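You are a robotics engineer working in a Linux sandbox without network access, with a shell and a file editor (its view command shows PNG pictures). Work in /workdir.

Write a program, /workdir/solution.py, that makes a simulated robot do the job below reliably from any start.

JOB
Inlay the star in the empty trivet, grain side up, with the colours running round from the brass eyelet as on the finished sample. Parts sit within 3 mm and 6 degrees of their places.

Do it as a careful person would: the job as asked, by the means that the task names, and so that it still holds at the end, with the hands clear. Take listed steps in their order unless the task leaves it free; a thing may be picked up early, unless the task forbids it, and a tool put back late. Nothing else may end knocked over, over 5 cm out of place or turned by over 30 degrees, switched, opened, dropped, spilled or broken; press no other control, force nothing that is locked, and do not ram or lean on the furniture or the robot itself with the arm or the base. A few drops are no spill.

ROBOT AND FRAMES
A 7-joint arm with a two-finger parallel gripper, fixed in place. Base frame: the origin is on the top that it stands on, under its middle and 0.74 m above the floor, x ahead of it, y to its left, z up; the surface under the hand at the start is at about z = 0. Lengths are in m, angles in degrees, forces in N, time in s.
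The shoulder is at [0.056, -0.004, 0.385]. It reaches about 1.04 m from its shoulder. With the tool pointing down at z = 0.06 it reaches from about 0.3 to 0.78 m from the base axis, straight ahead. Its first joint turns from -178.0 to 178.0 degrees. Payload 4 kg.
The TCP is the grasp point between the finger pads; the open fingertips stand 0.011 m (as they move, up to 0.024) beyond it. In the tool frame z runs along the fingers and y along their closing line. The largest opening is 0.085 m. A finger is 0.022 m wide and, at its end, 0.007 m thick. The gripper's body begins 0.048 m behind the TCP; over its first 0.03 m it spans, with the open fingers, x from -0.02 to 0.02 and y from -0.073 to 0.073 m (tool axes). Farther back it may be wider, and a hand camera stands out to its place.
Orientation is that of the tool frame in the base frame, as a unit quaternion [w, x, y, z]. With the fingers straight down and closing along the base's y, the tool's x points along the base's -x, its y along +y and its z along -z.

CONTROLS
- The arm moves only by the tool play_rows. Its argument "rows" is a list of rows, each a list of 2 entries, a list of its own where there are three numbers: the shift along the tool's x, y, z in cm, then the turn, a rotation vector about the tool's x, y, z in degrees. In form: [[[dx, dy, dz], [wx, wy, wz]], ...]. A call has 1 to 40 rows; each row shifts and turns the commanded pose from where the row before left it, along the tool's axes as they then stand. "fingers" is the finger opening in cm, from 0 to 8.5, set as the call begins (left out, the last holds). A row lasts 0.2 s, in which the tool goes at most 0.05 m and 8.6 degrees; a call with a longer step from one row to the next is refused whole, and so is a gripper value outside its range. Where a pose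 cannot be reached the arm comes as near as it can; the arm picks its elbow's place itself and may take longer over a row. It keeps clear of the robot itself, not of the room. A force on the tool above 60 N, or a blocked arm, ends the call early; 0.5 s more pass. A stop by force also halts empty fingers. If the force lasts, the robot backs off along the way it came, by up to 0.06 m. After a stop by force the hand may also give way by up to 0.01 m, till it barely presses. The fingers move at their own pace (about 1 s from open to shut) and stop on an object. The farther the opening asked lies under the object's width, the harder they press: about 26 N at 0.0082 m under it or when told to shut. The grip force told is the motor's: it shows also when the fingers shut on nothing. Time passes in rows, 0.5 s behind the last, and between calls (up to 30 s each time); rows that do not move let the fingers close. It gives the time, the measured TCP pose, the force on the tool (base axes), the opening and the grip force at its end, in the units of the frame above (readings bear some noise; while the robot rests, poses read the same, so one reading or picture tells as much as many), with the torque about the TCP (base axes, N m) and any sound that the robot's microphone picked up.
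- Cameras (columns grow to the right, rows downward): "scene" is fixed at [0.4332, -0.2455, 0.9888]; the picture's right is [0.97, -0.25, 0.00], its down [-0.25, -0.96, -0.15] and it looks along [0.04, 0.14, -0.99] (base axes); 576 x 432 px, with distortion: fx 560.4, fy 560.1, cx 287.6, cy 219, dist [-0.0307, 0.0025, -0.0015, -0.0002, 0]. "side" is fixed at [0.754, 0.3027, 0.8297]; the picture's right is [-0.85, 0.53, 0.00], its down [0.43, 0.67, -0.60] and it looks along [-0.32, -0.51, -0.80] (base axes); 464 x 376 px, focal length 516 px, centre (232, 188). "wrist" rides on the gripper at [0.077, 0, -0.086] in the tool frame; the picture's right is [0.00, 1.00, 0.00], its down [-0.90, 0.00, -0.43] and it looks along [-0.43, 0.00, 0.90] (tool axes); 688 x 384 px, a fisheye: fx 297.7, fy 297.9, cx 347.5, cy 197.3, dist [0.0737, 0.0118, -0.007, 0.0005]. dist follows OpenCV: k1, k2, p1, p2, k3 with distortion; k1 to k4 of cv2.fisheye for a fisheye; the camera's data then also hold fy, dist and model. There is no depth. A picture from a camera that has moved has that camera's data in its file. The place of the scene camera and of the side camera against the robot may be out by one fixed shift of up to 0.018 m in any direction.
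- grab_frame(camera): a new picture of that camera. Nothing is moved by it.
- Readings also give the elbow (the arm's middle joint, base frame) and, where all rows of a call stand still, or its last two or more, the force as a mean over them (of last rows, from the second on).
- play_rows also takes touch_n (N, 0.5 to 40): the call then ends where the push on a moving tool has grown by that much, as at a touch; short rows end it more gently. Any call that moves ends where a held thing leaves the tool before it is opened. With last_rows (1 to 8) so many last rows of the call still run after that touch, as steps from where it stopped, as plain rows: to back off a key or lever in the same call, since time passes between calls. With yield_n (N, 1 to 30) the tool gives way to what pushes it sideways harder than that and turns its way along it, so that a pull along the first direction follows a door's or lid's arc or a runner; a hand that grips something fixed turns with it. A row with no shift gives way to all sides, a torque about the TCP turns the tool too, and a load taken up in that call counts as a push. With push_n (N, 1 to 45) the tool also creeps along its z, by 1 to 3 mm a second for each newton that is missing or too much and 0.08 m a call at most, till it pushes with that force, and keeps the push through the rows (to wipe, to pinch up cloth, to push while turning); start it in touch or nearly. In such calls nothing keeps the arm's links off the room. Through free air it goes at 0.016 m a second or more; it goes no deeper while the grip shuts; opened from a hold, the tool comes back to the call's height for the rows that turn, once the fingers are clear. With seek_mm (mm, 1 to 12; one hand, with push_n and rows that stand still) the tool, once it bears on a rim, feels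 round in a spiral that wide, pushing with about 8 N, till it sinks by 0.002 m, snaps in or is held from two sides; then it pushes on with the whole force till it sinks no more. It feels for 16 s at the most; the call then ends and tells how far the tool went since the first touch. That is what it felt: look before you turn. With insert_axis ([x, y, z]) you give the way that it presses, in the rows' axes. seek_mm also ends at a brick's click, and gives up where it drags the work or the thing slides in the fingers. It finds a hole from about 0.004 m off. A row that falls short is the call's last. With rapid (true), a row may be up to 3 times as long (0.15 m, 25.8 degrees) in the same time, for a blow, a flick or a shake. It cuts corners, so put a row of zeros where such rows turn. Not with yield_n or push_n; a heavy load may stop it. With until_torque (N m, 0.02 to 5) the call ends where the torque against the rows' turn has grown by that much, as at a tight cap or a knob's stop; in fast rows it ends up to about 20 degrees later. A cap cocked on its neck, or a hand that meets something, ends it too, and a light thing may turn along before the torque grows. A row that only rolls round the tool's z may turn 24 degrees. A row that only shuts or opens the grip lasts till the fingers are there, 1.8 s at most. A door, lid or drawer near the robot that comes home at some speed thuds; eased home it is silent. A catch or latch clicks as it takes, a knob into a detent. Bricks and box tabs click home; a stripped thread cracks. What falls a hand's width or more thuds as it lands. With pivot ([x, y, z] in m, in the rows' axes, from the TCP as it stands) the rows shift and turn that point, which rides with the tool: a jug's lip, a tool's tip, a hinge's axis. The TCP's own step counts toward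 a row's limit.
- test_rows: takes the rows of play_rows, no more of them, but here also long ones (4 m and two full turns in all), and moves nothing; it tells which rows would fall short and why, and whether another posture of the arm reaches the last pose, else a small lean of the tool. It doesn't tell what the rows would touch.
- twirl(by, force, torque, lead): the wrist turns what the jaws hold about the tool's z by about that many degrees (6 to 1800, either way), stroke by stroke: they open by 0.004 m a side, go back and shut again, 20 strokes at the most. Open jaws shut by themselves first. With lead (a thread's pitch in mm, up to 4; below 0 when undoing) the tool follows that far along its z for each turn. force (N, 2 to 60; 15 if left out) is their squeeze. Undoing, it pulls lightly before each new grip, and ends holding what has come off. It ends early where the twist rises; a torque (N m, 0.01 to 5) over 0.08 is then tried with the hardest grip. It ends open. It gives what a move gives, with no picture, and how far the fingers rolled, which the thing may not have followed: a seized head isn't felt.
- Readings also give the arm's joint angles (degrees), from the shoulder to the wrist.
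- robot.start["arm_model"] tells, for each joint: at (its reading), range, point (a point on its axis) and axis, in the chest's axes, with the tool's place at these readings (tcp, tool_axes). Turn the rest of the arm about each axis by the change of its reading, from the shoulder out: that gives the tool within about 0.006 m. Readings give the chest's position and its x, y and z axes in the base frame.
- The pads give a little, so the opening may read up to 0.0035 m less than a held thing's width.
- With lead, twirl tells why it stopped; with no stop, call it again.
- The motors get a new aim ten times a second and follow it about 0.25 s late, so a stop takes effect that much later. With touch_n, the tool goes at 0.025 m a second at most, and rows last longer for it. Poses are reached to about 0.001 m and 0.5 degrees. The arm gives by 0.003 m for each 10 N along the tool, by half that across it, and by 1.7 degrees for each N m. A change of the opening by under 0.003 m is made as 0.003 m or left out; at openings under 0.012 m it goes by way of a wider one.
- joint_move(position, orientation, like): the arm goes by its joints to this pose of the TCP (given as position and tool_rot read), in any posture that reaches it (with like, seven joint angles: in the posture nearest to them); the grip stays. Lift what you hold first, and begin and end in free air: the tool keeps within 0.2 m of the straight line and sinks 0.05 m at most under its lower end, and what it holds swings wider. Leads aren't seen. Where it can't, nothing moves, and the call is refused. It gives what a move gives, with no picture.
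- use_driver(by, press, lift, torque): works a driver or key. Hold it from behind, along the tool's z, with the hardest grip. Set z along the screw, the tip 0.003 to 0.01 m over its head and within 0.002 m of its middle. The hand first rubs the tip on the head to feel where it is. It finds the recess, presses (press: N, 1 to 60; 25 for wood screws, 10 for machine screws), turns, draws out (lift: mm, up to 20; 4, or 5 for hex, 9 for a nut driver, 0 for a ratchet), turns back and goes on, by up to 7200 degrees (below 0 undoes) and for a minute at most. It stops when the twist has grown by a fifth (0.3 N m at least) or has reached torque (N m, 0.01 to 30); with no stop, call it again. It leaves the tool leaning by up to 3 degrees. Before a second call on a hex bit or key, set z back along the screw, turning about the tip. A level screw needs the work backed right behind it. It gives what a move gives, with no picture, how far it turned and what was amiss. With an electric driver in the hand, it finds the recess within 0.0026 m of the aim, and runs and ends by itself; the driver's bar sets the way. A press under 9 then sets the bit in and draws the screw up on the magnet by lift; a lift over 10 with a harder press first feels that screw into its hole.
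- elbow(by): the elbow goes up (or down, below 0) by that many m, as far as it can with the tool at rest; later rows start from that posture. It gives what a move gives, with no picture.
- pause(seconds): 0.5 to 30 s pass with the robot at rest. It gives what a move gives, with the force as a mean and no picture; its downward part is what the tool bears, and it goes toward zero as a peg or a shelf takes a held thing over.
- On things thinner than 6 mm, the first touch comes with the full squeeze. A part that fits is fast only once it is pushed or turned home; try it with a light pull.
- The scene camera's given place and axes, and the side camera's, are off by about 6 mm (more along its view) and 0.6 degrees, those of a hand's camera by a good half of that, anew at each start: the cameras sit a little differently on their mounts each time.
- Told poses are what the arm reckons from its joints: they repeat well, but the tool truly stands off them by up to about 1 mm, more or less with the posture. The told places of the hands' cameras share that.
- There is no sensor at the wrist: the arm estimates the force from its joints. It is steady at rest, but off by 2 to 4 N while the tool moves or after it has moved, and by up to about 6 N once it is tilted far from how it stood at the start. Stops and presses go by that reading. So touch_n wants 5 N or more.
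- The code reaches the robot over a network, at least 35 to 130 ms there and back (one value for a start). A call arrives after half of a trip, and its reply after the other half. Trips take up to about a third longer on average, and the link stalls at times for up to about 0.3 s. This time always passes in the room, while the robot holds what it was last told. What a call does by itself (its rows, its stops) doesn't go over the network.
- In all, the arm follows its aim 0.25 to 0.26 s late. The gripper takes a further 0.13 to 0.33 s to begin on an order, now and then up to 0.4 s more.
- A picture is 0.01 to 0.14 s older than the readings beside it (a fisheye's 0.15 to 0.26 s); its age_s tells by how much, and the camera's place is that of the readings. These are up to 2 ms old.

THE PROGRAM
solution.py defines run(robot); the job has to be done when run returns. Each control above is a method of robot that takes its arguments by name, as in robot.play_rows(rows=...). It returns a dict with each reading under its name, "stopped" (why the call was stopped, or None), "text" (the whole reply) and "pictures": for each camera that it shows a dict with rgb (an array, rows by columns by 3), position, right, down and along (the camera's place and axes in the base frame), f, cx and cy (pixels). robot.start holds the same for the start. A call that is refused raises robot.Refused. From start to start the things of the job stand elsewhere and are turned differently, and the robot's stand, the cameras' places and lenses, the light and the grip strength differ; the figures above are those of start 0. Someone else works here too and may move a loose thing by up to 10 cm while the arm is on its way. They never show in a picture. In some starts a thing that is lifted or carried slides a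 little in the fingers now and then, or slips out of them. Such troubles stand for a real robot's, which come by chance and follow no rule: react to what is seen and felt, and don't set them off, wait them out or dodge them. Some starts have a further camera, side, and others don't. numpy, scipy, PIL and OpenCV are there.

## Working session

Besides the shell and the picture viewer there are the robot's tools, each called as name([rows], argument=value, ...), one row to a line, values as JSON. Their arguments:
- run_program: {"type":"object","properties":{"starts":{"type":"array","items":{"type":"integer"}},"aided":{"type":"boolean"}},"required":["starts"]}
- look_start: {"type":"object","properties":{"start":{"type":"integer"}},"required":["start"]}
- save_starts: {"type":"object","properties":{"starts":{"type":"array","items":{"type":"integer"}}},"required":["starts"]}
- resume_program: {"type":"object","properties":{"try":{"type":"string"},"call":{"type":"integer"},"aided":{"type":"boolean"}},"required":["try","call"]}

Start 0 reads:
time_s: 0.0
position: [0.3553, -0.2965, 0.291]
tool_rot: [-0.001, 0.0, 1.0, 0.001]
ft_force: [0.0, 0.0, 0.0]
torque: [0.0, 0.0, 0.0]
finger_gap: 0.0852
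finger_force: 0.0
joint angles: [-42.7, 21.9, 3.5, 101.8, -1.5, 56.4, -133.2]
elbow: [0.172, -0.1109, 0.7751]
chest position: [-0.0001, 0.0002, 0.3848]
chest axes: [[1.0, 0.0004, 0.0], [-0.0004, 1.0, 0.0], [0.0, 0.0, 1.0]]
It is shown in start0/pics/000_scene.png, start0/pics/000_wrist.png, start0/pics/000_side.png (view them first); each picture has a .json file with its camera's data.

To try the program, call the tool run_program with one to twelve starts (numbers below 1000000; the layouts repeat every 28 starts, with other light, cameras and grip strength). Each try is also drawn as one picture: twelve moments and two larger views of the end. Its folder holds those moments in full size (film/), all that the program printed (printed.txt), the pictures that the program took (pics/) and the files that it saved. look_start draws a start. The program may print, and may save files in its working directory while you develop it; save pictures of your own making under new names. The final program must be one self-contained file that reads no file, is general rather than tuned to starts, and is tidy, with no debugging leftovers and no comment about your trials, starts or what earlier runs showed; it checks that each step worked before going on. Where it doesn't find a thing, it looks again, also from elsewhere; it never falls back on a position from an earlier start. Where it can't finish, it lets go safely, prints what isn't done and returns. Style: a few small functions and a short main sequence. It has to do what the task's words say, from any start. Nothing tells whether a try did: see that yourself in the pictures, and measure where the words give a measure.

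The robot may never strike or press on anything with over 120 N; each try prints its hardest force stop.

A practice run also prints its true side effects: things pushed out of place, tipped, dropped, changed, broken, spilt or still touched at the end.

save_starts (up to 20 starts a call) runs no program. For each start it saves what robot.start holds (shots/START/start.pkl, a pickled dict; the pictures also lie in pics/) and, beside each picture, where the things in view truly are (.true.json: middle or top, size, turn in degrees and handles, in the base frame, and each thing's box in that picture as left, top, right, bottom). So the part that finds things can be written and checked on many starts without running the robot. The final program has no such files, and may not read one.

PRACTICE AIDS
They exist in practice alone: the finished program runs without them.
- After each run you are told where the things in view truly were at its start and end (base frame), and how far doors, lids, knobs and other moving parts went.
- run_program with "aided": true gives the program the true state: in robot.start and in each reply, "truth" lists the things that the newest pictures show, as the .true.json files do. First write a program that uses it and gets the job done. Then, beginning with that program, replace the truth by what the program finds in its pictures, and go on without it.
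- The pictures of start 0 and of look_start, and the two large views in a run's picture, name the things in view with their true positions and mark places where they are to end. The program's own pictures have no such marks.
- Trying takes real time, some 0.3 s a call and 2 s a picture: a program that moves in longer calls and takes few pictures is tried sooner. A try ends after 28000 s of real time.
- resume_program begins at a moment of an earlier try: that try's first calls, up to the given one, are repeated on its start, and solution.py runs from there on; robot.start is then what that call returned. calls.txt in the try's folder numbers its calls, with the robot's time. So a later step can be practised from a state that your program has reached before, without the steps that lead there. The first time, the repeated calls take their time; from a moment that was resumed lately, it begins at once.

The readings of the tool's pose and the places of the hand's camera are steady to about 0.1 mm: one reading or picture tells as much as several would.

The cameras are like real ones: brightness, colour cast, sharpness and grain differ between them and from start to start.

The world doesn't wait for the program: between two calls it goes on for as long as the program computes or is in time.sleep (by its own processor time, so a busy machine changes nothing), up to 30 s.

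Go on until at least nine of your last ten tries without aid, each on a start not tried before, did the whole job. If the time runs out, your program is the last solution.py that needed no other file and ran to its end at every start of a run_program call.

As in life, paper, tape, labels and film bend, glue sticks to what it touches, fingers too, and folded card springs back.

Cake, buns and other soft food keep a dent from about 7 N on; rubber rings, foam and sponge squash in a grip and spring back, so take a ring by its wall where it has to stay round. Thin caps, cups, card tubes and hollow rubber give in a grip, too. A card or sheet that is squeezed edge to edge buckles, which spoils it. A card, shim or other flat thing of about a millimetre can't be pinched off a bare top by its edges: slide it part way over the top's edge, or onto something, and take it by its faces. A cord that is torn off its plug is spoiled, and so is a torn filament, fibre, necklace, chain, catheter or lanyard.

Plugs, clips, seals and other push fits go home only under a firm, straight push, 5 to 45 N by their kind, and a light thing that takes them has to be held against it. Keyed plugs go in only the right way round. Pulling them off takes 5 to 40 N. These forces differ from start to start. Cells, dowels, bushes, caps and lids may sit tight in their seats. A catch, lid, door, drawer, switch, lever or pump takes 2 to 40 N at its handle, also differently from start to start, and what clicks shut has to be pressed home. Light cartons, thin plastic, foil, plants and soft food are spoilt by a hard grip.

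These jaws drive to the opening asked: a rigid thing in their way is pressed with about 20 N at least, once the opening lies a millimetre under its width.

```bash
cd /workdir; ls -laR . | head -50; for f in start0/pics/*.json; do echo $f; cat $f; echo; done; nproc; python3 -c "import cv2, numpy, scipy; print(cv2.__version__, numpy.__version__, scipy.__version__)"
```

```text
.:
total 16
drwxr-xr-x  4 agent agent 4096 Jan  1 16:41 .
drwxr-xr-x 22 root  root  4096 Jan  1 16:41 ..
drwxr-xr-x  2 agent agent 4096 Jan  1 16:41 pics
drwxr-xr-x  3 agent agent 4096 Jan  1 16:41 start0

./pics:
total 8
drwxr-xr-x 2 agent agent 4096 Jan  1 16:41 .
drwxr-xr-x 4 agent agent 4096 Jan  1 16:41 ..

./start0:
total 12
drwxr-xr-x 3 agent agent 4096 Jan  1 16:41 .
drwxr-xr-x 4 agent agent 4096 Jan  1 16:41 ..
drwxr-xr-x 2 agent agent 4096 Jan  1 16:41 pics

./start0/pics:
total 1076
drwxr-xr-x 2 agent agent   4096 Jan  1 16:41 .
drwxr-xr-x 3 agent agent   4096 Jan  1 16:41 ..
-rw-r--r-- 1 agent agent    278 Jan  1  1970 000_scene.json
-rw-r--r-- 1 agent agent 388076 Jan  1  1970 000_scene.png
-rw-r--r-- 1 agent agent    196 Jan  1  1970 000_side.json
-rw-r--r-- 1 agent agent 287636 Jan  1  1970 000_side.png
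-rw-r--r-- 1 agent agent    271 Jan  1  1970 000_wrist.json
-rw-r--r-- 1 agent agent 399536 Jan  1  1970 000_wrist.png
start0/pics/000_scene.json
{"position": [0.4332, -0.2455, 0.9888], "right": [0.968, -0.2511, 0.0], "down": [-0.2484, -0.9576, -0.1458], "along": [0.0366, 0.1411, -0.9893], "f": 560.4, "cx": 287.6, "cy": 219.0, "fy": 560.1, "dist": [-0.0307, 0.0025, -0.0015, -0.0002, 0], "model": "radial", "age_s": 0.031}
start0/pics/000_side.json
{"position": [0.754, 0.3027, 0.8297], "right": [-0.8452, 0.5345, 0.0], "down": [0.4256, 0.6729, -0.605], "along": [-0.3234, -0.5113, -0.7962], "f": 516.5, "cx": 232.0, "cy": 188.0, "age_s": 0.018}
start0/pics/000_wrist.json
{"position": [0.2791, -0.2966, 0.3765], "right": [0.0004, 1.0, 0.0008], "down": [0.9036, -0.0007, 0.4285], "along": [0.4285, 0.0005, -0.9036], "f": 297.7, "cx": 347.5, "cy": 197.3, "fy": 297.9, "dist": [0.0737, 0.0118, -0.007, 0.0005], "model": "fisheye", "age_s": 0.198}
2
4.12.0 2.3.5 1.16.1
```

View /workdir/start0/pics/000_scene.png

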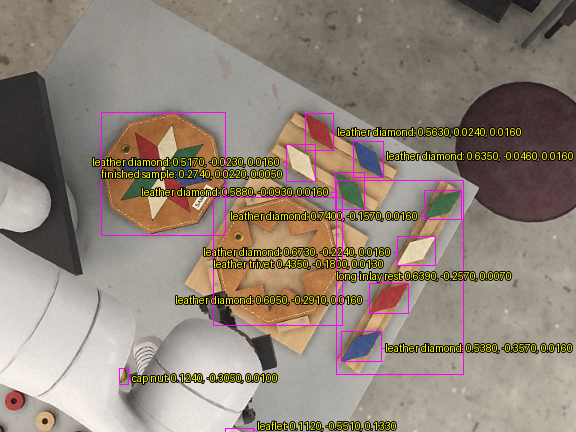

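View /workdir/start0/pics/000_wrist.png

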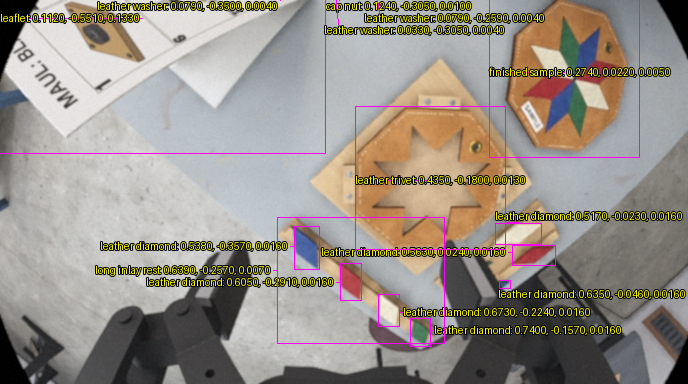

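View /workdir/start0/pics/000_side.png

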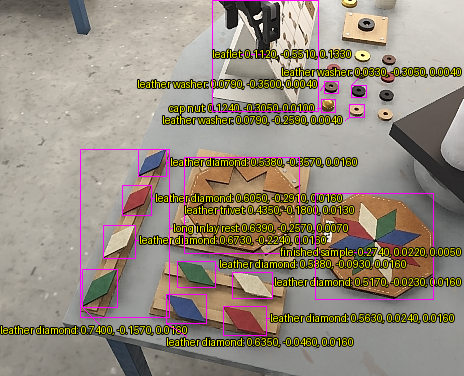

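save_starts(starts=[0,1,2,3,4,5,6,7,8,9,10,11,12,13,14,15,16,17,18,19])

```text
shots/0: start.pkl, pics/000_scene.true.json, pics/000_wrist.true.json, pics/000_side.true.json
shots/1: start.pkl, pics/000_scene.true.json, pics/000_wrist.true.json, pics/000_side.true.json
shots/2: start.pkl, pics/000_scene.true.json, pics/000_wrist.true.json, pics/000_side.true.json
shots/3: start.pkl, pics/000_scene.true.json, pics/000_wrist.true.json, pics/000_side.true.json
shots/4: start.pkl, pics/000_scene.true.json, pics/000_wrist.true.json, pics/000_side.true.json
shots/5: start.pkl, pics/000_scene.true.json, pics/000_wrist.true.json, pics/000_side.true.json
shots/6: start.pkl, pics/000_scene.true.json, pics/000_wrist.true.json, pics/000_side.true.json
shots/7: start.pkl, pics/000_scene.true.json, pics/000_wrist.true.json, pics/000_side.true.json
shots/8: start.pkl, pics/000_scene.true.json, pics/000_wrist.true.json, pics/000_side.true.json
shots/9: start.pkl, pics/000_scene.true.json, pics/000_wrist.true.json, pics/000_side.true.json
shots/10: start.pkl, pics/000_scene.true.json, pics/000_wrist.true.json, pics/000_side.true.json
shots/11: start.pkl, pics/000_scene.true.json, pics/000_wrist.true.json, pics/000_side.true.json
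shots/12: start.pkl, pics/000_scene.true.json, pics/000_wrist.true.json, pics/000_side.true.json
shots/13: start.pkl, pics/000_scene.true.json, pics/000_wrist.true.json, pics/000_side.true.json
shots/14: start.pkl, pics/000_scene.true.json, pics/000_wrist.true.json, pics/000_side.true.json
shots/15: start.pkl, pics/000_scene.true.json, pics/000_wrist.true.json, pics/000_side.true.json
shots/16: start.pkl, pics/000_scene.true.json, pics/000_wrist.true.json, pics/000_side.true.json
shots/17: start.pkl, pics/000_scene.true.json, pics/000_wrist.true.json, pics/000_side.true.json
shots/18: start.pkl, pics/000_scene.true.json, pics/000_wrist.true.json, pics/000_side.true.json
shots/19: start.pkl, pics/000_scene.true.json, pics/000_wrist.true.json, pics/000_side.true.json
```

save_starts(starts=[20,21,22,23,24,25,26,27,28,29,30,31,32,33,34,35,36,37,38,39])

```text
shots/20: start.pkl, pics/000_scene.true.json, pics/000_wrist.true.json, pics/000_side.true.json
shots/21: start.pkl, pics/000_scene.true.json, pics/000_wrist.true.json, pics/000_side.true.json
shots/22: start.pkl, pics/000_scene.true.json, pics/000_wrist.true.json, pics/000_side.true.json
shots/23: start.pkl, pics/000_scene.true.json, pics/000_wrist.true.json, pics/000_side.true.json
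shots/24: start.pkl, pics/000_scene.true.json, pics/000_wrist.true.json, pics/000_side.true.json
shots/25: start.pkl, pics/000_scene.true.json, pics/000_wrist.true.json, pics/000_side.true.json
shots/26: start.pkl, pics/000_scene.true.json, pics/000_wrist.true.json, pics/000_side.true.json
shots/27: start.pkl, pics/000_scene.true.json, pics/000_wrist.true.json, pics/000_side.true.json
shots/28: start.pkl, pics/000_scene.true.json, pics/000_wrist.true.json, pics/000_side.true.json
shots/29: start.pkl, pics/000_scene.true.json, pics/000_wrist.true.json, pics/000_side.true.json
shots/30: start.pkl, pics/000_scene.true.json, pics/000_wrist.true.json, pics/000_side.true.json
shots/31: start.pkl, pics/000_scene.true.json, pics/000_wrist.true.json, pics/000_side.true.json
shots/32: start.pkl, pics/000_scene.true.json, pics/000_wrist.true.json, pics/000_side.true.json
shots/33: start.pkl, pics/000_scene.true.json, pics/000_wrist.true.json, pics/000_side.true.json
shots/34: start.pkl, pics/000_scene.true.json, pics/000_wrist.true.json, pics/000_side.true.json
shots/35: start.pkl, pics/000_scene.true.json, pics/000_wrist.true.json, pics/000_side.true.json
shots/36: start.pkl, pics/000_scene.true.json, pics/000_wrist.true.json, pics/000_side.true.json
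shots/37: start.pkl, pics/000_scene.true.json, pics/000_wrist.true.json, pics/000_side.true.json
shots/38: start.pkl, pics/000_scene.true.json, pics/000_wrist.true.json, pics/000_side.true.json
shots/39: start.pkl, pics/000_scene.true.json, pics/000_wrist.true.json, pics/000_side.true.json
```

```bash
cd /workdir; ls -R shots/0; cat shots/0/pics/000_scene.true.json; echo; python3 -c "
import pickle
s=pickle.load(open('shots/0/start.pkl','rb'))
for k,v in s.items():
    if k=='pictures':
        for c,p in v.items(): print(c,{a:(b if a!='rgb' else b.shape) for a,b in p.items()})
    else: print(k,v)
"
```

```text
shots/0:
pics
start.pkl

shots/0/pics:
000_scene.json
000_scene.png
000_scene.true.json
000_side.json
000_side.png
000_side.true.json
000_wrist.json
000_wrist.png
000_wrist.true.json
{"time_s": 0.0, "things": [{"name": "leather diamond", "centre": [0.605, -0.291, 0.016], "size": [0.083, 0.036, 0.006], "yaw": 22.0, "tilt": 0, "foot_top_z": [0.013, 0.019], "box": [369, 283, 408, 313]}, {"name": "leather diamond", "centre": [0.517, -0.023, 0.016], "size": [0.083, 0.036, 0.006], "yaw": 113.0, "tilt": 0, "foot_top_z": [0.013, 0.019], "box": [286, 144, 315, 181]}, {"name": "leather diamond", "centre": [0.74, -0.157, 0.016], "size": [0.083, 0.036, 0.006], "yaw": 22.0, "tilt": 0, "foot_top_z": [0.013, 0.019], "box": [424, 190, 461, 219]}, {"name": "leather diamond", "centre": [0.635, -0.046, 0.016], "size": [0.083, 0.036, 0.006], "yaw": 113.0, "tilt": 0, "foot_top_z": [0.013, 0.019], "box": [353, 141, 383, 177]}, {"name": "leather diamond", "centre": [0.563, 0.024, 0.016], "size": [0.083, 0.036, 0.006], "yaw": 113.0, "tilt": 0, "foot_top_z": [0.013, 0.019], "box": [305, 113, 333, 150]}, {"name": "leather diamond", "centre": [0.673, -0.224, 0.016], "size": [0.083, 0.036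, 0.006], "yaw": 22.0, "tilt": 0, "foot_top_z": [0.013, 0.019], "box": [397, 236, 435, 265]}, {"name": "leather diamond", "centre": [0.588, -0.093, 0.016], "size": [0.083, 0.036, 0.006], "yaw": 113.0, "tilt": 0, "foot_top_z": [0.013, 0.019], "box": [335, 172, 364, 209]}, {"name": "leather diamond", "centre": [0.538, -0.357, 0.016], "size": [0.083, 0.036, 0.006], "yaw": 22.0, "tilt": 0, "foot_top_z": [0.013, 0.019], "box": [341, 331, 381, 361]}, {"name": "leather trivet", "centre": [0.435, -0.18, 0.013], "size": [0.207, 0.207, 0.01], "yaw": 45.0, "tilt": 0, "foot_top_z": [0.008, 0.018], "box": [213, 197, 342, 325]}, {"name": "cap nut", "centre": [0.124, -0.305, 0.01], "size": [0.029, 0.029, 0.019], "yaw": -45.0, "tilt": 0, "foot_top_z": [0.0, 0.019], "box": [119, 368, 128, 384]}, {"name": "leather washer", "centre": [0.079, -0.259, 0.004], "size": [0.032, 0.032, 0.008], "yaw": -135.0, "tilt": 0, "foot_top_z": [0.0, 0.008]}, {"name": "leather washer", "centre": [0.079, -0.35, 0.004], "size": [0.032, 0.032, 0.008], "yaw": -135.0, "tilt": 0, "foot_top_z": [0.0, 0.008]}, {"name": "long inlay rest", "centre": [0.639, -0.257, 0.007], "size": [0.37, 0.044, 0.013], "yaw": 45.0, "tilt": 0, "foot_top_z": [0.0, 0.013], "box": [336, 180, 463, 374]}, {"name": "leaflet", "centre": [0.112, -0.551, 0.133], "size": [0.42, 0.193, 0.265], "yaw": -135.0, "tilt": 0, "foot_top_z": [0.0, 0.265], "box": [225, 428, 253, 440]}, {"name": "leather washer", "centre": [0.033, -0.305, 0.004], "size": [0.032, 0.032, 0.008], "yaw": -135.0, "tilt": 0, "foot_top_z": [0.0, 0.008]}, {"name": "finished sample", "centre": [0.274, 0.022, 0.005], "size": [0.207, 0.207, 0.01], "yaw": 44.0, "tilt": 0, "foot_top_z": [0.0, 0.01], "box": [101, 112, 225, 235]}]}
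stopped None
text time_s: 0.0
position: [0.3553, -0.2965, 0.291]
tool_rot: [-0.001, 0.0, 1.0, 0.001]
ft_force: [0.0, 0.0, 0.0]
torque: [0.0, 0.0, 0.0]
finger_gap: 0.0852
finger_force: 0.0
joint angles: [-42.7, 21.9, 3.5, 101.8, -1.5, 56.4, -133.2]
elbow: [0.172, -0.1109, 0.7751]
chest position: [-0.0001, 0.0002, 0.3848]
chest axes: [[1.0, 0.0004, 0.0], [-0.0004, 1.0, 0.0], [0.0, 0.0, 1.0]]
time_s 0.0
position [0.3553, -0.2965, 0.291]
tool_rot [-0.001, 0.0, 1.0, 0.001]
ft_force [0.0, 0.0, 0.0]
torque [0.0, 0.0, 0.0]
finger_gap 0.0852
finger_force 0.0
joint angles [-42.7, 21.9, 3.5, 101.8, -1.5, 56.4, -133.2]
elbow [0.172, -0.1109, 0.7751]
chest position [-0.0001, 0.0002, 0.3848]
chest axes [[1.0, 0.0004, 0.0], [-0.0004, 1.0, 0.0], [0.0, 0.0, 1.0]]
scene {'position': array([ 0.4332, -0.2455,  0.9888]), 'right': array([ 0.968 , -0.2511,  0.    ]), 'down': array([-0.2484, -0.9576, -0.1458]), 'along': array([ 0.0366,  0.1411, -0.9893]), 'f': 560.4, 'cx': 287.6, 'cy': 219.0, 'fy': 560.1, 'dist': array([-0.0307,  0.0025, -0.0015, -0.0002,  0.    ]), 'model': 'radial', 'age_s': 0.031, 'rgb': (432, 576, 3)}
wrist {'position': array([ 0.2791, -0.2966,  0.3765]), 'right': array([4.e-04, 1.e+00, 8.e-04]), 'down': array([ 9.036e-01, -7.000e-04,  4.285e-01]), 'along': array([ 4.285e-01,  5.000e-04, -9.036e-01]), 'f': 297.7, 'cx': 347.5, 'cy': 197.3, 'fy': 297.9, 'dist': array([ 0.0737,  0.0118, -0.007 ,  0.0005]), 'model': 'fisheye', 'age_s': 0.198, 'rgb': (384, 688, 3)}
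side {'position': array([0.754 , 0.3027, 0.8297]), 'right': array([-0.8452,  0.5345,  0.    ]), 'down': array([ 0.4256,  0.6729, -0.605 ]), 'along': array([-0.3234, -0.5113, -0.7962]), 'f': 516.5, 'cx': 232.0, 'cy': 188.0, 'age_s': 0.018, 'rgb': (376, 464, 3)}
arm_model {'at': [-42.74, 21.91, 3.51, 101.84, -1.54, 56.4, -133.2], 'range': [[-175.0, 175.0], [-126.0, 126.0], [-175.0, 175.0], [2.0, 145.0], [-175.0, 175.0], [-117.0, 117.0], [-175.0, 175.0]], 'point': [[0.06, 0.0, -0.1283], [0.0564, -0.0039, 0.0], [0.1097, -0.0619, 0.1952], [0.1719, -0.1108, 0.3903], [0.2951, -0.2329, 0.2745], [0.3554, -0.2971, 0.2157], [0.3553, -0.2968, 0.0482]], 'axis': [[0.0, 0.0, 1.0], [0.6787, 0.7345, 0.0], [-0.2741, 0.2532, -0.9278], [0.7191, 0.6945, -0.0229], [-0.5687, 0.6072, 0.5549], [0.7296, 0.6839, -0.0005], [0.0016, -0.001, 1.0]], 'slides': [False, False, False, False, False, False, False], 'tcp': [0.3551, -0.2967, -0.0938], 'tool_axes': [[-1.0, 0.001, 0.0016], [0.001, 1.0, 0.001], [-0.0016, 0.001, -1.0]]}
```

```bash
cd /workdir; mkdir -p dev view; cat > dev/mont.py <<'E'
import pickle,cv2,numpy as np,sys
def load(i): return pickle.load(open(f'/workdir/shots/{i}/start.pkl','rb'))
if __name__=='__main__':
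  for k in range(0,28,6):
    ims=[]
    for i in range(k,k+6):
        im=load(i)['pictures']['scene']['rgb'][:,:,::-1].copy()
        im=cv2.resize(im,(576,432))
        cv2.putText(im,str(i),(5,25),0,0.9,(0,255,255),2)
        ims.append(im)
    cv2.imwrite(f'view/m{k}.png',np.vstack([np.hstack(ims[:3]),np.hstack(ims[3:])]))
E
python3 dev/mont.py; python3 -c "
import json,pickle
for i in range(40):
    s=pickle.load(open(f'shots/{i}/start.pkl','rb'))
    th={}
    for c in s['pictures']:
        for t in json.load(open(f'shots/{i}/pics/000_{c}.true.json'))['things']:
            th[(t['name'],tuple(t['centre']))]=t
    print(i,list(s['pictures']),s['position'],s['tool_rot'],s['pictures']['scene']['position'],s['pictures']['scene']['rgb'].shape)
    for k,t in sorted(th.items()):
        if any(w in k[0] for w in('trivet','sample','rest')): print('   ',k,t['size'],t['yaw'],t['foot_top_z'])
    d=[t for k,t in th.items() if 'diamond' in k[0]]
    print('   ',len(d),set(tuple(t['size']+t['foot_top_z']) for t in d),[t['yaw'] for t in d], set(k[0] for k in th)-{'leather diamond','leather trivet','finished sample'})
" | head -120
```

```text
0 ['scene', 'wrist', 'side'] [0.3553, -0.2965, 0.291] [-0.001, 0.0, 1.0, 0.001] [ 0.4332 -0.2455  0.9888] (432, 576, 3)
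    ('finished sample', (0.274, 0.022, 0.005)) [0.207, 0.207, 0.01] 44.0 [0.0, 0.01]
    ('leather trivet', (0.435, -0.18, 0.013)) [0.207, 0.207, 0.01] 45.0 [0.008, 0.018]
    ('long inlay rest', (0.639, -0.257, 0.007)) [0.37, 0.044, 0.013] 45.0 [0.0, 0.013]
    8 {(0.083, 0.036, 0.006, 0.013, 0.019)} [22.0, 113.0, 22.0, 113.0, 113.0, 22.0, 113.0, 22.0] {'cap nut', 'leather washer', 'long inlay rest', 'leaflet'}
1 ['scene', 'wrist', 'side'] [0.5382, -0.0747, 0.265] [0.0, -0.001, 1.0, 0.0] [0.7047 0.0647 0.9521] (432, 576, 3)
    ('finished sample', (0.396, 0.188, 0.005)) [0.207, 0.207, 0.01] 45.0 [0.0, 0.01]
    ('leather trivet', (0.541, -0.074, 0.013)) [0.207, 0.207, 0.01] 45.0 [0.008, 0.018]
    ('long inlay rest', (0.645, -0.221, 0.007)) [0.37, 0.044, 0.013] 48.0 [0.0, 0.013]
    ('short inlay rest', (0.686, 0.071, 0.007)) [0.1, 0.22, 0.013] 45.0 [0.0, 0.013]
    8 {(0.083, 0.036, 0.006, 0.013, 0.019)} [25.0, 113.0, 25.0, 113.0, 113.0, 25.0, 113.0, 25.0] {'cap nut', 'short inlay rest', 'leather washer', 'long inlay rest'}
2 ['scene', 'wrist', 'side'] [0.5399, 0.0655, 0.2731] [0.001, 0.0, 1.0, 0.0] [0.1454 0.4592 0.9354] (432, 576, 3)
    ('leather trivet', (0.435, 0.23, 0.013)) [0.207, 0.207, 0.01] 90.0 [0.008, 0.018]
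    ('long inlay rest', (0.611, 0.25, 0.007)) [0.37, 0.044, 0.013] 88.0 [0.0, 0.013]
    8 {(0.083, 0.036, 0.006, 0.013, 0.019)} [66.0, 149.0, 66.0, 149.0, 149.0, 66.0, 149.0, 66.0] {'cap nut', 'leather washer', 'long inlay rest', 'leaflet'}
3 ['scene', 'wrist', 'side'] [0.341, -0.3144, 0.2518] [0.0, 0.0, 1.0, 0.0] [ 0.5915 -0.2877  0.9465] (432, 576, 3)
    ('leather trivet', (0.435, -0.109, 0.013)) [0.207, 0.207, 0.01] 45.0 [0.008, 0.018]
    ('long inlay rest', (0.616, -0.176, 0.007)) [0.37, 0.044, 0.013] 51.0 [0.0, 0.013]
    8 {(0.083, 0.036, 0.006, 0.013, 0.019)} [28.0, 112.0, 28.0, 112.0, 112.0, 28.0, 112.0, 28.0] {'cap nut', 'leather washer', 'long inlay rest', 'leaflet'}
4 ['scene', 'wrist', 'side'] [0.4001, -0.3747, 0.3236] [0.0, -0.001, 1.0, 0.0] [0.6581 0.0167 0.9699] (432, 576, 3)
    ('leather trivet', (0.435, -0.109, 0.013)) [0.207, 0.207, 0.01] 45.0 [0.008, 0.018]
    ('long inlay rest', (0.583, -0.222, 0.007)) [0.37, 0.044, 0.013] 43.0 [0.0, 0.013]
    8 {(0.083, 0.036, 0.006, 0.013, 0.019)} [21.0, 114.0, 21.0, 114.0, 114.0, 21.0, 114.0, 21.0] {'cap nut', 'long inlay rest', 'leaflet'}
5 ['scene', 'wrist', 'side'] [0.3298, -0.3067, 0.2525] [0.0, 0.0, 1.0, 0.001] [ 0.705  -0.022   0.9361] (432, 576, 3)
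    ('leather trivet', (0.506, -0.109, 0.013)) [0.207, 0.207, 0.01] 45.0 [0.008, 0.018]
    8 {(0.083, 0.036, 0.006, 0.013, 0.019)} [24.0, 117.0, 24.0, 117.0, 117.0, 24.0, 117.0, 24.0] {'cap nut', 'leather washer', 'leaflet'}
6 ['scene', 'wrist', 'side'] [0.2495, -0.3881, 0.2664] [-0.001, 0.0, 1.0, 0.001] [ 0.3871 -0.3236  0.9504] (432, 576, 3)
    8 {(0.083, 0.036, 0.006, 0.013, 0.019)} [15.0, 110.0, 15.0, 110.0, 110.0, 15.0, 110.0, 15.0] {'cap nut', 'leather washer', 'leaflet'}
7 ['scene', 'wrist', 'side'] [0.5339, -0.101, 0.269] [0.0, -0.001, 1.0, 0.0] [0.565  0.2041 0.9828] (432, 576, 3)
    ('finished sample', (0.33, 0.133, 0.005)) [0.207, 0.207, 0.01] 63.0 [0.0, 0.01]
    ('leather trivet', (0.506, -0.109, 0.013)) [0.207, 0.207, 0.01] 45.0 [0.008, 0.018]
    ('long inlay rest', (0.694, -0.18, 0.007)) [0.37, 0.044, 0.013] 47.0 [0.0, 0.013]
    ('short inlay rest', (0.651, 0.029, 0.007)) [0.1, 0.22, 0.013] 45.0 [0.0, 0.013]
    8 {(0.083, 0.036, 0.006, 0.013, 0.019)} [24.0, 113.0, 24.0, 113.0, 113.0, 24.0, 113.0, 24.0] {'cap nut', 'short inlay rest', 'long inlay rest'}
8 ['scene', 'wrist', 'side'] [0.5386, -0.0763, 0.3231] [0.0, -0.001, 1.0, 0.0] [ 0.2149 -0.2381  0.9499] (432, 576, 3)
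    ('leather trivet', (0.364, -0.11, 0.013)) [0.207, 0.207, 0.01] 45.0 [0.008, 0.018]
    ('long inlay rest', (0.515, -0.202, 0.007)) [0.37, 0.044, 0.013] 41.0 [0.0, 0.013]
    ('short inlay rest', (0.509, 0.028, 0.007)) [0.1, 0.22, 0.013] 45.0 [0.0, 0.013]
    8 {(0.083, 0.036, 0.006, 0.013, 0.019)} [19.0, 113.0, 19.0, 113.0, 113.0, 19.0, 113.0, 19.0] {'short inlay rest', 'long inlay rest'}
9 ['scene', 'wrist', 'side'] [0.5806, 0.0767, 0.2594] [0.001, 0.0, 1.0, 0.0] [0.6316 0.162  1.3166] (432, 576, 3)
    ('finished sample', (0.43, 0.165, 0.005)) [0.207, 0.207, 0.01] 50.0 [0.0, 0.01]
    ('leather trivet', (0.541, -0.074, 0.013)) [0.207, 0.207, 0.01] 45.0 [0.008, 0.018]
    ('long inlay rest', (0.693, -0.178, 0.007)) [0.37, 0.044, 0.013] 39.0 [0.0, 0.013]
    ('short inlay rest', (0.693, 0.068, 0.007)) [0.1, 0.22, 0.013] 47.0 [0.0, 0.013]
    8 {(0.083, 0.036, 0.006, 0.013, 0.019)} [16.0, 114.0, 16.0, 114.0, 114.0, 16.0, 114.0, 16.0] {'short inlay rest', 'long inlay rest'}
10 ['scene', 'wrist', 'side'] [0.5261, -0.1354, 0.3447] [-0.001, 0.0, 1.0, 0.0] [ 0.2306 -0.1975  0.9682] (432, 576, 3)
    ('leather trivet', (0.435, -0.18, 0.013)) [0.207, 0.207, 0.01] 45.0 [0.008, 0.018]
    ('long inlay rest', (0.555, -0.318, 0.007)) [0.37, 0.044, 0.013] 46.0 [0.0, 0.013]
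    ('short inlay rest', (0.58, -0.043, 0.007)) [0.1, 0.22, 0.013] 41.0 [0.0, 0.013]
    8 {(0.083, 0.036, 0.006, 0.013, 0.019)} [24.0, 109.0, 24.0, 109.0, 109.0, 24.0, 109.0, 24.0] {'short inlay rest', 'long inlay rest'}
11 ['scene', 'wrist', 'side'] [0.2777, -0.3185, 0.2571] [0.0, 0.0, 1.0, -0.001] [0.2142 0.0629 0.9713] (432, 576, 3)
    8 {(0.083, 0.036, 0.006, 0.013, 0.019)} [19.0, 103.0, 19.0, 103.0, 103.0, 19.0, 103.0, 19.0] {'cap nut', 'leather washer', 'leaflet'}
12 ['scene', 'wrist', 'side'] [0.5368, -0.0883, 0.3058] [0.001, 0.0, 1.0, -0.001] [ 0.3248 -0.3939  0.9237] (432, 576, 3)
    ('finished sample', (0.287, 0.092, 0.005)) [0.207, 0.207, 0.01] 55.0 [0.0, 0.01]
    ('leather trivet', (0.435, -0.18, 0.013)) [0.207, 0.207, 0.01] 45.0 [0.008, 0.018]
    ('long inlay rest', (0.542, -0.33, 0.007)) [0.37, 0.044, 0.013] 39.0 [0.0, 0.013]
    ('short inlay rest', (0.595, -0.025, 0.007)) [0.1, 0.22, 0.013] 42.0 [0.0, 0.013]
    8 {(0.083, 0.036, 0.006, 0.013, 0.019)} [16.0, 110.0, 16.0, 110.0, 110.0, 16.0, 110.0, 16.0] {'short inlay rest', 'long inlay rest'}
13 ['scene', 'wrist', 'side'] [0.5344, 0.0488, 0.3374] [0.001, 0.0, 1.0, 0.0] [ 0.5211 -0.2566  0.9436] (432, 576, 3)
    ('finished sample', (0.281, 0.104, 0.005)) [0.207, 0.207, 0.01] 20.0 [0.0, 0.01]
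    ('leather trivet', (0.4, -0.145, 0.013)) [0.207, 0.207, 0.01] 45.0 [0.008, 0.018]
    ('long inlay rest', (0.563, -0.238, 0.007)) [0.37, 0.044, 0.013] 46.0 [0.0, 0.013]
    ('short inlay rest', (0.561, 0.005, 0.007)) [0.1, 0.22, 0.013] 49.0 [0.0, 0.013]
    8 {(0.083, 0.036, 0.006, 0.013, 0.019)} [23.0, 116.0, 23.0, 116.0, 116.0, 23.0, 116.0, 23.0] {'short inlay rest', 'long inlay rest'}
14 ['scene', 'wrist', 'side'] [0.5119, 0.2236, 0.2897] [0.0, -0.001, 1.0, 0.0] [ 0.7097 -0.1001  0.9576] (432, 576, 3)
    ('finished sample', (0.286, 0.063, 0.005)) [0.207, 0.207, 0.01] 59.0 [0.0, 0.01]
    ('short inlay rest', (0.567, -0.065, 0.007)) [0.1, 0.22, 0.013] 47.0 [0.0, 0.013]
    8 {(0.083, 0.036, 0.006, 0.013, 0.019)} [20.0, 115.0, 20.0, 115.0, 115.0, 20.0, 115.0, 20.0] {'short inlay rest'}
15 ['scene', 'wrist', 'side'] [0.5072, 0.195, 0.2471] [0.0, 0.0, 1.0, 0.0] [ 0.4527 -0.2286  0.9713] (432, 576, 3)
    ('finished sample', (0.249, 0.111, 0.005)) [0.207, 0.207, 0.01] 41.0 [0.0, 0.01]
    ('leather trivet', (0.435, -0.11, 0.013)) [0.207, 0.207, 0.01] 45.0 [0.008, 0.018]
    ('short inlay rest', (0.585, 0.038, 0.007)) [0.1, 0.22, 0.013] 46.0 [0.0, 0.013]
    8 {(0.083, 0.036, 0.006, 0.013, 0.019)} [21.0, 113.0, 21.0, 113.0, 113.0, 21.0, 113.0, 21.0] {'short inlay rest'}
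16 ['scene', 'wrist', 'side'] [0.5627, 0.0248, 0.3323] [0.001, -0.001, 1.0, 0.001] [ 0.5151 -0.3455  0.946 ] (432, 576, 3)
    ('finished sample', (0.307, 0.042, 0.005)) [0.207, 0.207, 0.01] 39.0 [0.0, 0.01]
    ('leather trivet', (0.47, -0.145, 0.013)) [0.207, 0.207, 0.01] 45.0 [0.008, 0.018]
    ('short inlay rest', (0.634, 0.005, 0.007)) [0.1, 0.22, 0.013] 47.0 [0.0, 0.013]
    8 {(0.083, 0.036, 0.006, 0.013, 0.019)} [25.0, 114.0, 25.0, 114.0, 114.0, 25.0, 114.0, 25.0] {'short inlay rest'}
17 ['scene', 'wrist', 'side'] [0.3098, 0.2839, 0.3511] [-0.001, 0.001, 1.0, 0.002] [0.6674 0.2848 0.9388] (432, 576, 3)
    ('finished sample', (0.167, 0.473, 0.005)) [0.207, 0.207, 0.01] 99.0 [0.0, 0.01]
    ('leather trivet', (0.435, 0.33, 0.013)) [0.207, 0.207, 0.01] 90.0 [0.008, 0.018]
    ('short inlay rest', (0.435, 0.535, 0.007)) [0.1, 0.22, 0.013] 92.0 [0.0, 0.013]
    8 {(0.083, 0.036, 0.006, 0.013, 0.019)} [63.0, 159.0, 63.0, 159.0, 159.0, 63.0, 159.0, 63.0] {'cap nut', 'short inlay rest', 'leather washer'}
18 ['scene', 'wrist', 'side'] [0.4281, -0.3428, 0.3122] [-0.003, -0.002, 1.0, 0.0] [ 0.666  -0.0998  0.9539] (432, 576, 3)
    ('leather trivet', (0.47, -0.145, 0.013)) [0.207, 0.207, 0.01] 45.0 [0.008, 0.018]
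    ('long inlay rest', (0.553, -0.311, 0.007)) [0.37, 0.044, 0.013] 42.0 [0.0, 0.013]
    8 {(0.083, 0.036, 0.006, 0.013, 0.019)} [20.0, 116.0, 20.0, 116.0, 116.0, 20.0, 116.0, 20.0] {'cap nut', 'leather washer', 'long inlay rest', 'leaflet'}
19 ['scene', 'wrist', 'side'] [0.5434, -0.0119, 0.3299] [0.0, -0.002, 1.0, 0.0] [ 0.585  -0.1649  1.3351] (432, 576, 3)
    ('finished sample', (0.328, 0.12, 0.005)) [0.207, 0.207, 0.01] 81.0 [0.0, 0.01]
    ('leather trivet', (0.47, -0.145, 0.013)) [0.207, 0.207, 0.01] 45.0 [0.008, 0.018]
    ('long inlay rest', (0.616, -0.287, 0.007)) [0.37, 0.044, 0.013] 45.0 [0.0, 0.013]
    ('short inlay rest', (0.621, 0.005, 0.007)) [0.1, 0.22, 0.013] 41.0 [0.0, 0.013]
    8 {(0.083, 0.036, 0.006, 0.013, 0.019)} [23.0, 109.0, 23.0, 109.0, 109.0, 23.0, 109.0, 23.0] {'short inlay rest', 'long inlay rest'}
20 ['scene', 'wrist', 'side'] [0.5762, -0.0926, 0.2584] [-0.001, 0.0, 1.0, 0.0] [ 0.2271 -0.1727  0.9601] (432, 576, 3)
    ('leather trivet', (0.4, -0.145, 0.013)) [0.207, 0.207, 0.01] 45.0 [0.008, 0.018]
    ('long inlay rest', (0.52, -0.284, 0.007)) [0.37, 0.044, 0.013] 44.0 [0.0, 0.013]
    ('short inlay rest', (0.572, 0.006, 0.007)) [0.1, 0.22, 0.013] 47.0 [0.0, 0.013]
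    8 {(0.083, 0.036, 0.006, 0.013, 0.019)} [22.0, 115.0, 22.0, 115.0, 115.0, 22.0, 115.0, 22.0] {'short inlay rest', 'long inlay rest'}
21 ['scene', 'wrist', 'side'] [0.5458, -0.1206, 0.3376] [0.0, 0.0, 1.0, 0.0] [ 0.3354 -0.5333  1.2413] (432, 576, 3)
    ('leather trivet', (0.435, -0.18, 0.013)) [0.207, 0.207, 0.01] 45.0 [0.008, 0.018]
    ('long inlay rest', (0.582, -0.306, 0.007)) [0.37, 0.044, 0.013] 46.0 [0.0, 0.013]
    ('short inlay rest', (0.595, -0.037, 0.007)) [0.1, 0.22, 0.013] 39.0 [0.0, 0.013]
    8 {(0.083, 0.036, 0.006, 0.013, 0.019)} [24.0, 106.0, 24.0, 106.0, 106.0, 24.0, 106.0, 24.0] {'short inlay rest', 'long inlay rest'}
22 ['scene', 'wrist', 'side'] [0.5406, -0.0528, 0.2435] [0.0, 0.0, 1.0, 0.0] [ 0.5299 -0.4414  1.261 ] (432, 576, 3)
    ('finished sample', (0.371, 0.166, 0.005)) [0.207, 0.207, 0.01] 62.0 [0.0, 0.01]
    ('leather trivet', (0.506, -0.109, 0.013)) [0.207, 0.207, 0.01] 45.0 [0.008, 0.018]
    ('long inlay rest', (0.686, -0.174, 0.007)) [0.37, 0.044, 0.013] 48.0 [0.0, 0.013]
    ('short inlay rest', (0.67, 0.054, 0.007)) [0.1, 0.22, 0.013] 46.0 [0.0, 0.013]
    8 {(0.083, 0.036, 0.006, 0.013, 0.019)} [26.0, 113.0, 26.0, 113.0, 113.0, 26.0, 113.0, 26.0] {'short inlay rest', 'long inlay rest'}
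23 ['scene', 'wrist', 'side'] [0.3097, -0.4126, 0.3167] [0.0, 0.0, 1.0, -0.001] [0.6389 0.0125 0.956 ] (432, 576, 3)
    ('long inlay rest', (0.55, -0.319, 0.007)) [0.37, 0.044, 0.013] 49.0 [0.0, 0.013]
    8 {(0.083, 0.036, 0.006, 0.013, 0.019)} [27.0, 117.0, 27.0, 117.0, 117.0, 27.0, 117.0, 27.0] {'cap nut', 'leather washer', 'long inlay rest', 'leaflet'}
24 ['scene', 'wrist', 'side'] [0.5181, 0.1629, 0.3169] [0.0, 0.0, 1.0, 0.0] [ 0.6768 -0.1523  0.9522] (432, 576, 3)
    ('finished sample', (0.377, 0.161, 0.005)) [0.207, 0.207, 0.01] 41.0 [0.0, 0.01]
    ('leather trivet', (0.47, -0.145, 0.013)) [0.207, 0.207, 0.01] 45.0 [0.008, 0.018]
    ('short inlay rest', (0.634, 0.002, 0.007)) [0.1, 0.22, 0.013] 50.0 [0.0, 0.013]
    8 {(0.083, 0.036, 0.006, 0.013, 0.019)} [23.0, 118.0, 23.0, 118.0, 118.0, 23.0, 118.0, 23.0] {'short inlay rest'}
25 ['scene', 'wrist', 'side'] [0.5382, 0.0764, 0.2903] [0.0, -0.001, 1.0, 0.0] [ 0.4202 -0.2076  0.9792] (432, 576, 3)
    ('finished sample', (0.388, 0.179, 0.005)) [0.207, 0.207, 0.01] 51.0 [0.0, 0.01]
    ('leather trivet', (0.506, -0.109, 0.013)) [0.207, 0.207, 0.01] 45.0 [0.008, 0.018]Exception ignored on flushing sys.stdout:
BrokenPipeError: [Errno 32] Broken pipe
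```

View /workdir/view/m0.png

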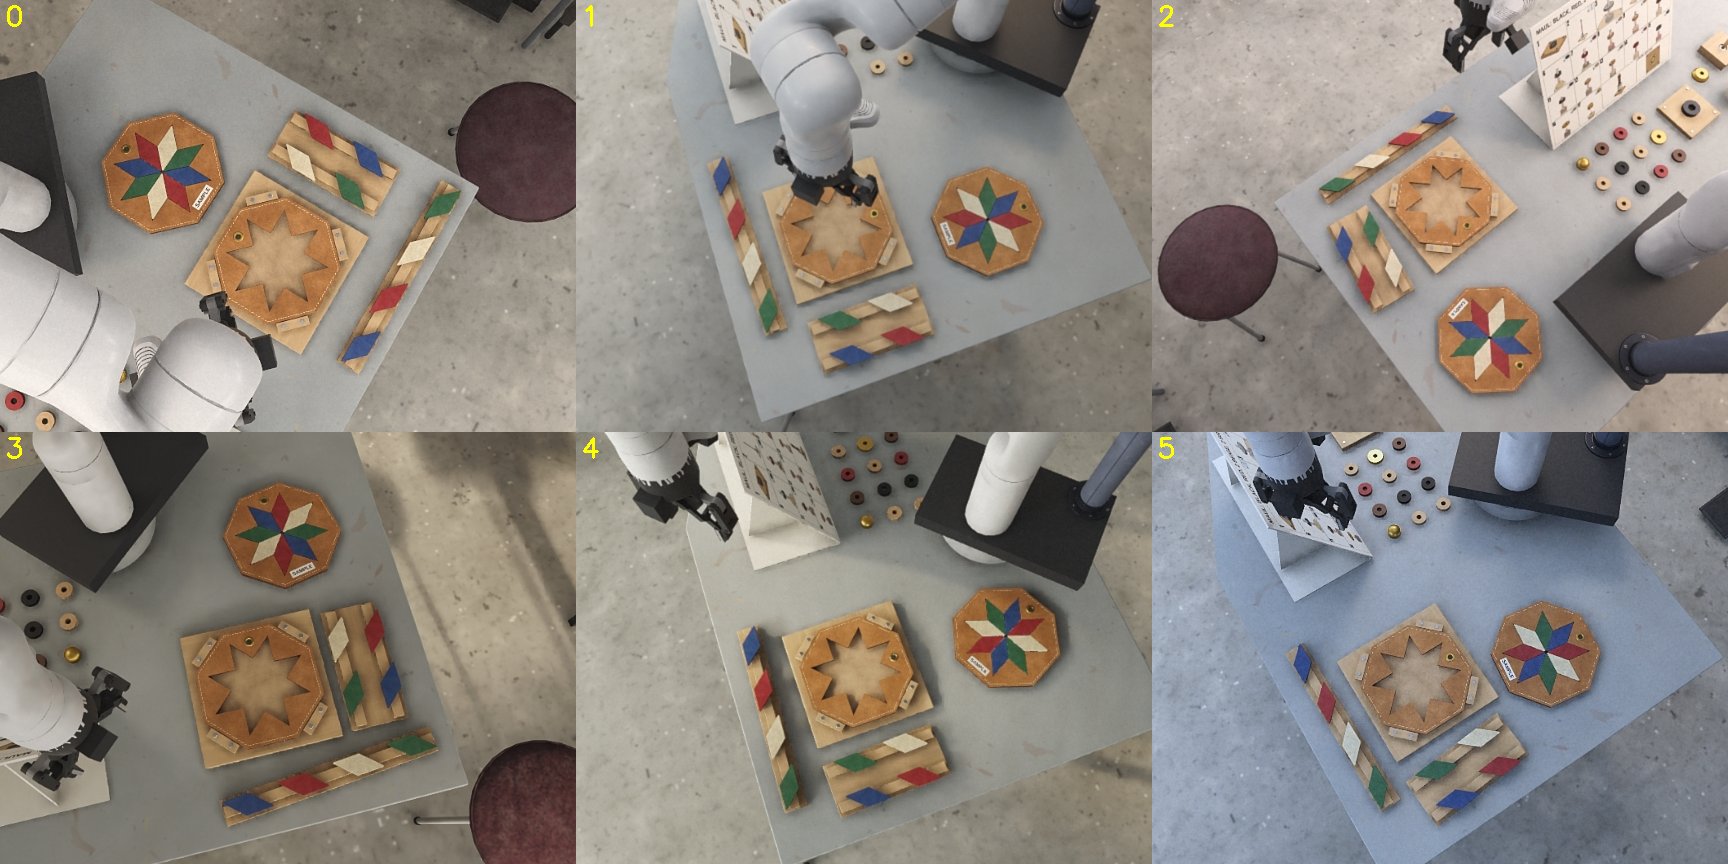

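View /workdir/view/m6.png

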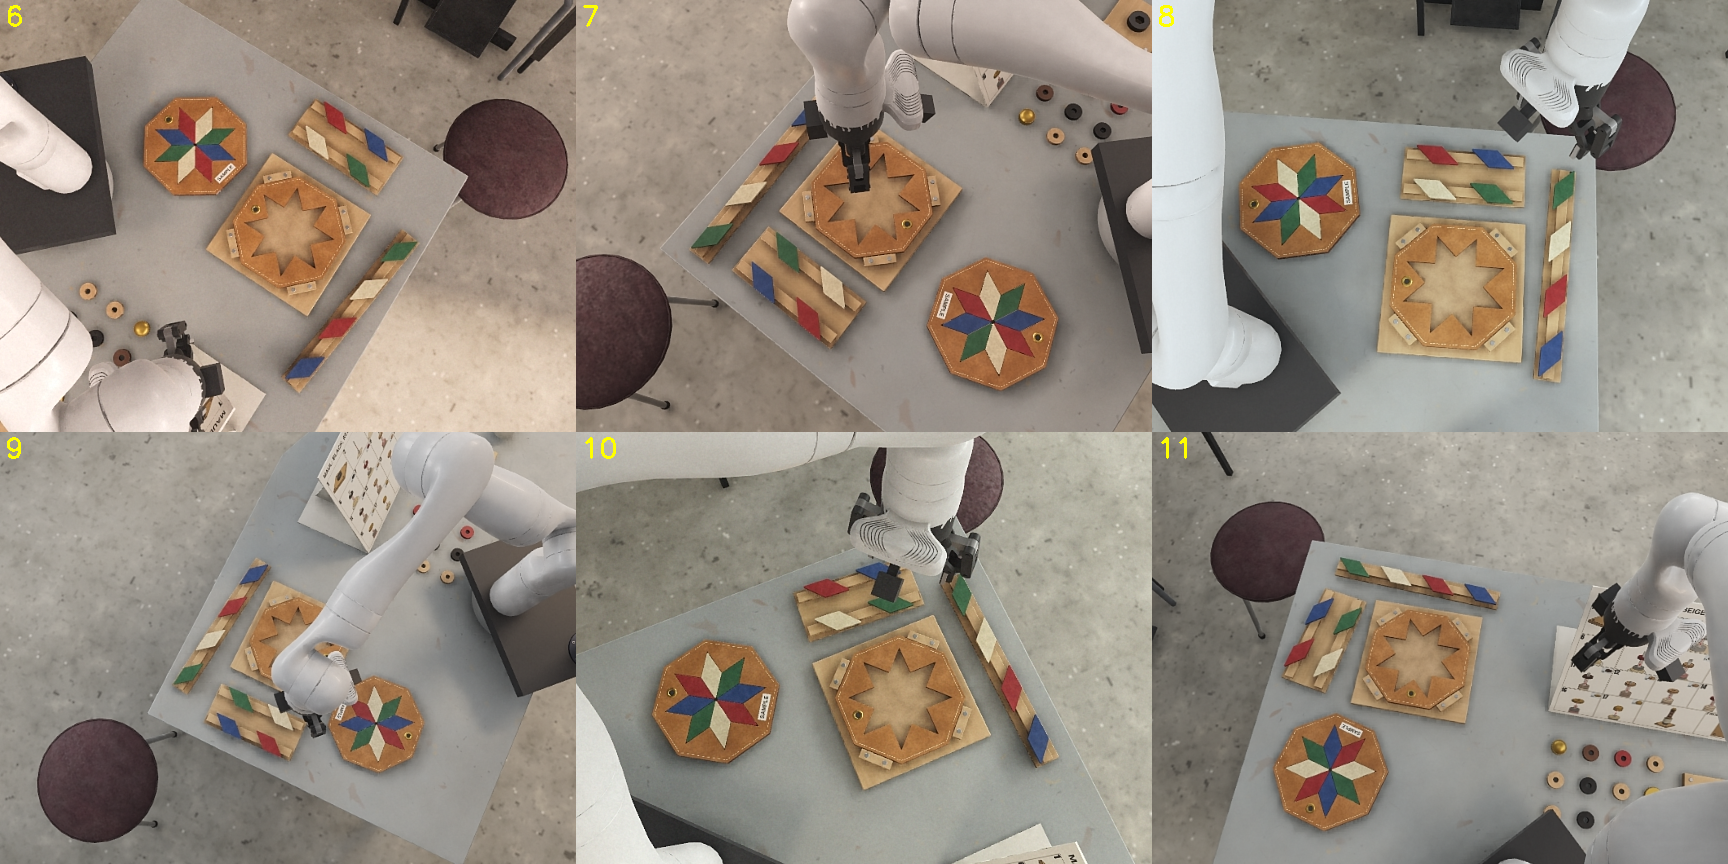

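View /workdir/view/m12.png

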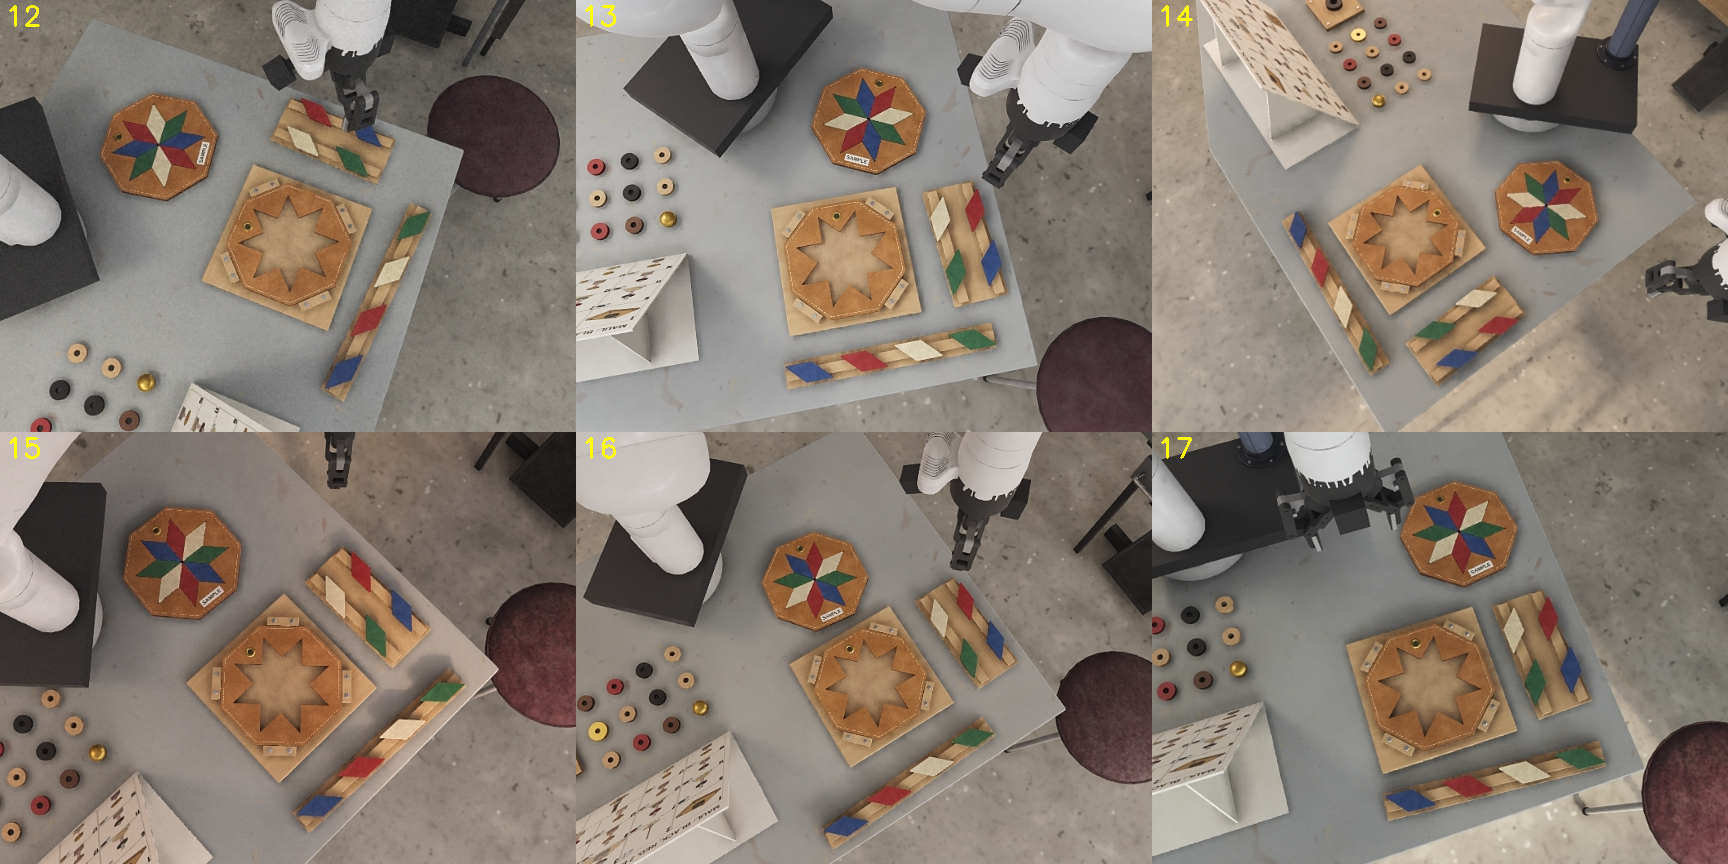

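look_start(start=2)

```text
time_s: 0.0
position: [0.5399, 0.0655, 0.2731]
tool_rot: [0.001, 0.0, 1.0, 0.0]
ft_force: [0.0, 0.0, 0.0]
torque: [0.0, 0.0, 0.0]
finger_gap: 0.0851
finger_force: 0.1
joint angles: [-23.3, 42.2, -54.0, 89.2, 36.1, 67.3, 142.1]
elbow: [0.3131, -0.1179, 0.6999]
chest position: [-0.0001, 0.0001, 0.3848]
chest axes: [[1.0, 0.0, 0.0], [0.0, 1.0, 0.0], [0.0, 0.0, 1.0]]
pictures: runs/003_start2/pics/000_scene.png, runs/003_start2/pics/000_wrist.png, runs/003_start2/pics/000_side.png
```

```bash
cd /workdir; ls; cat > dev/crop.py <<'E'
import pickle,cv2,numpy as np,sys
s=pickle.load(open('/workdir/shots/8/start.pkl','rb'))
im=s['pictures']['scene']['rgb'][:,:,::-1]
cv2.imwrite('view/c.png',cv2.resize(im[125:400,70:450],None,fx=4,fy=4,interpolation=cv2.INTER_CUBIC))
E
python3 dev/crop.py
```

```text
dev
pics
runs
shots
start0
view
```

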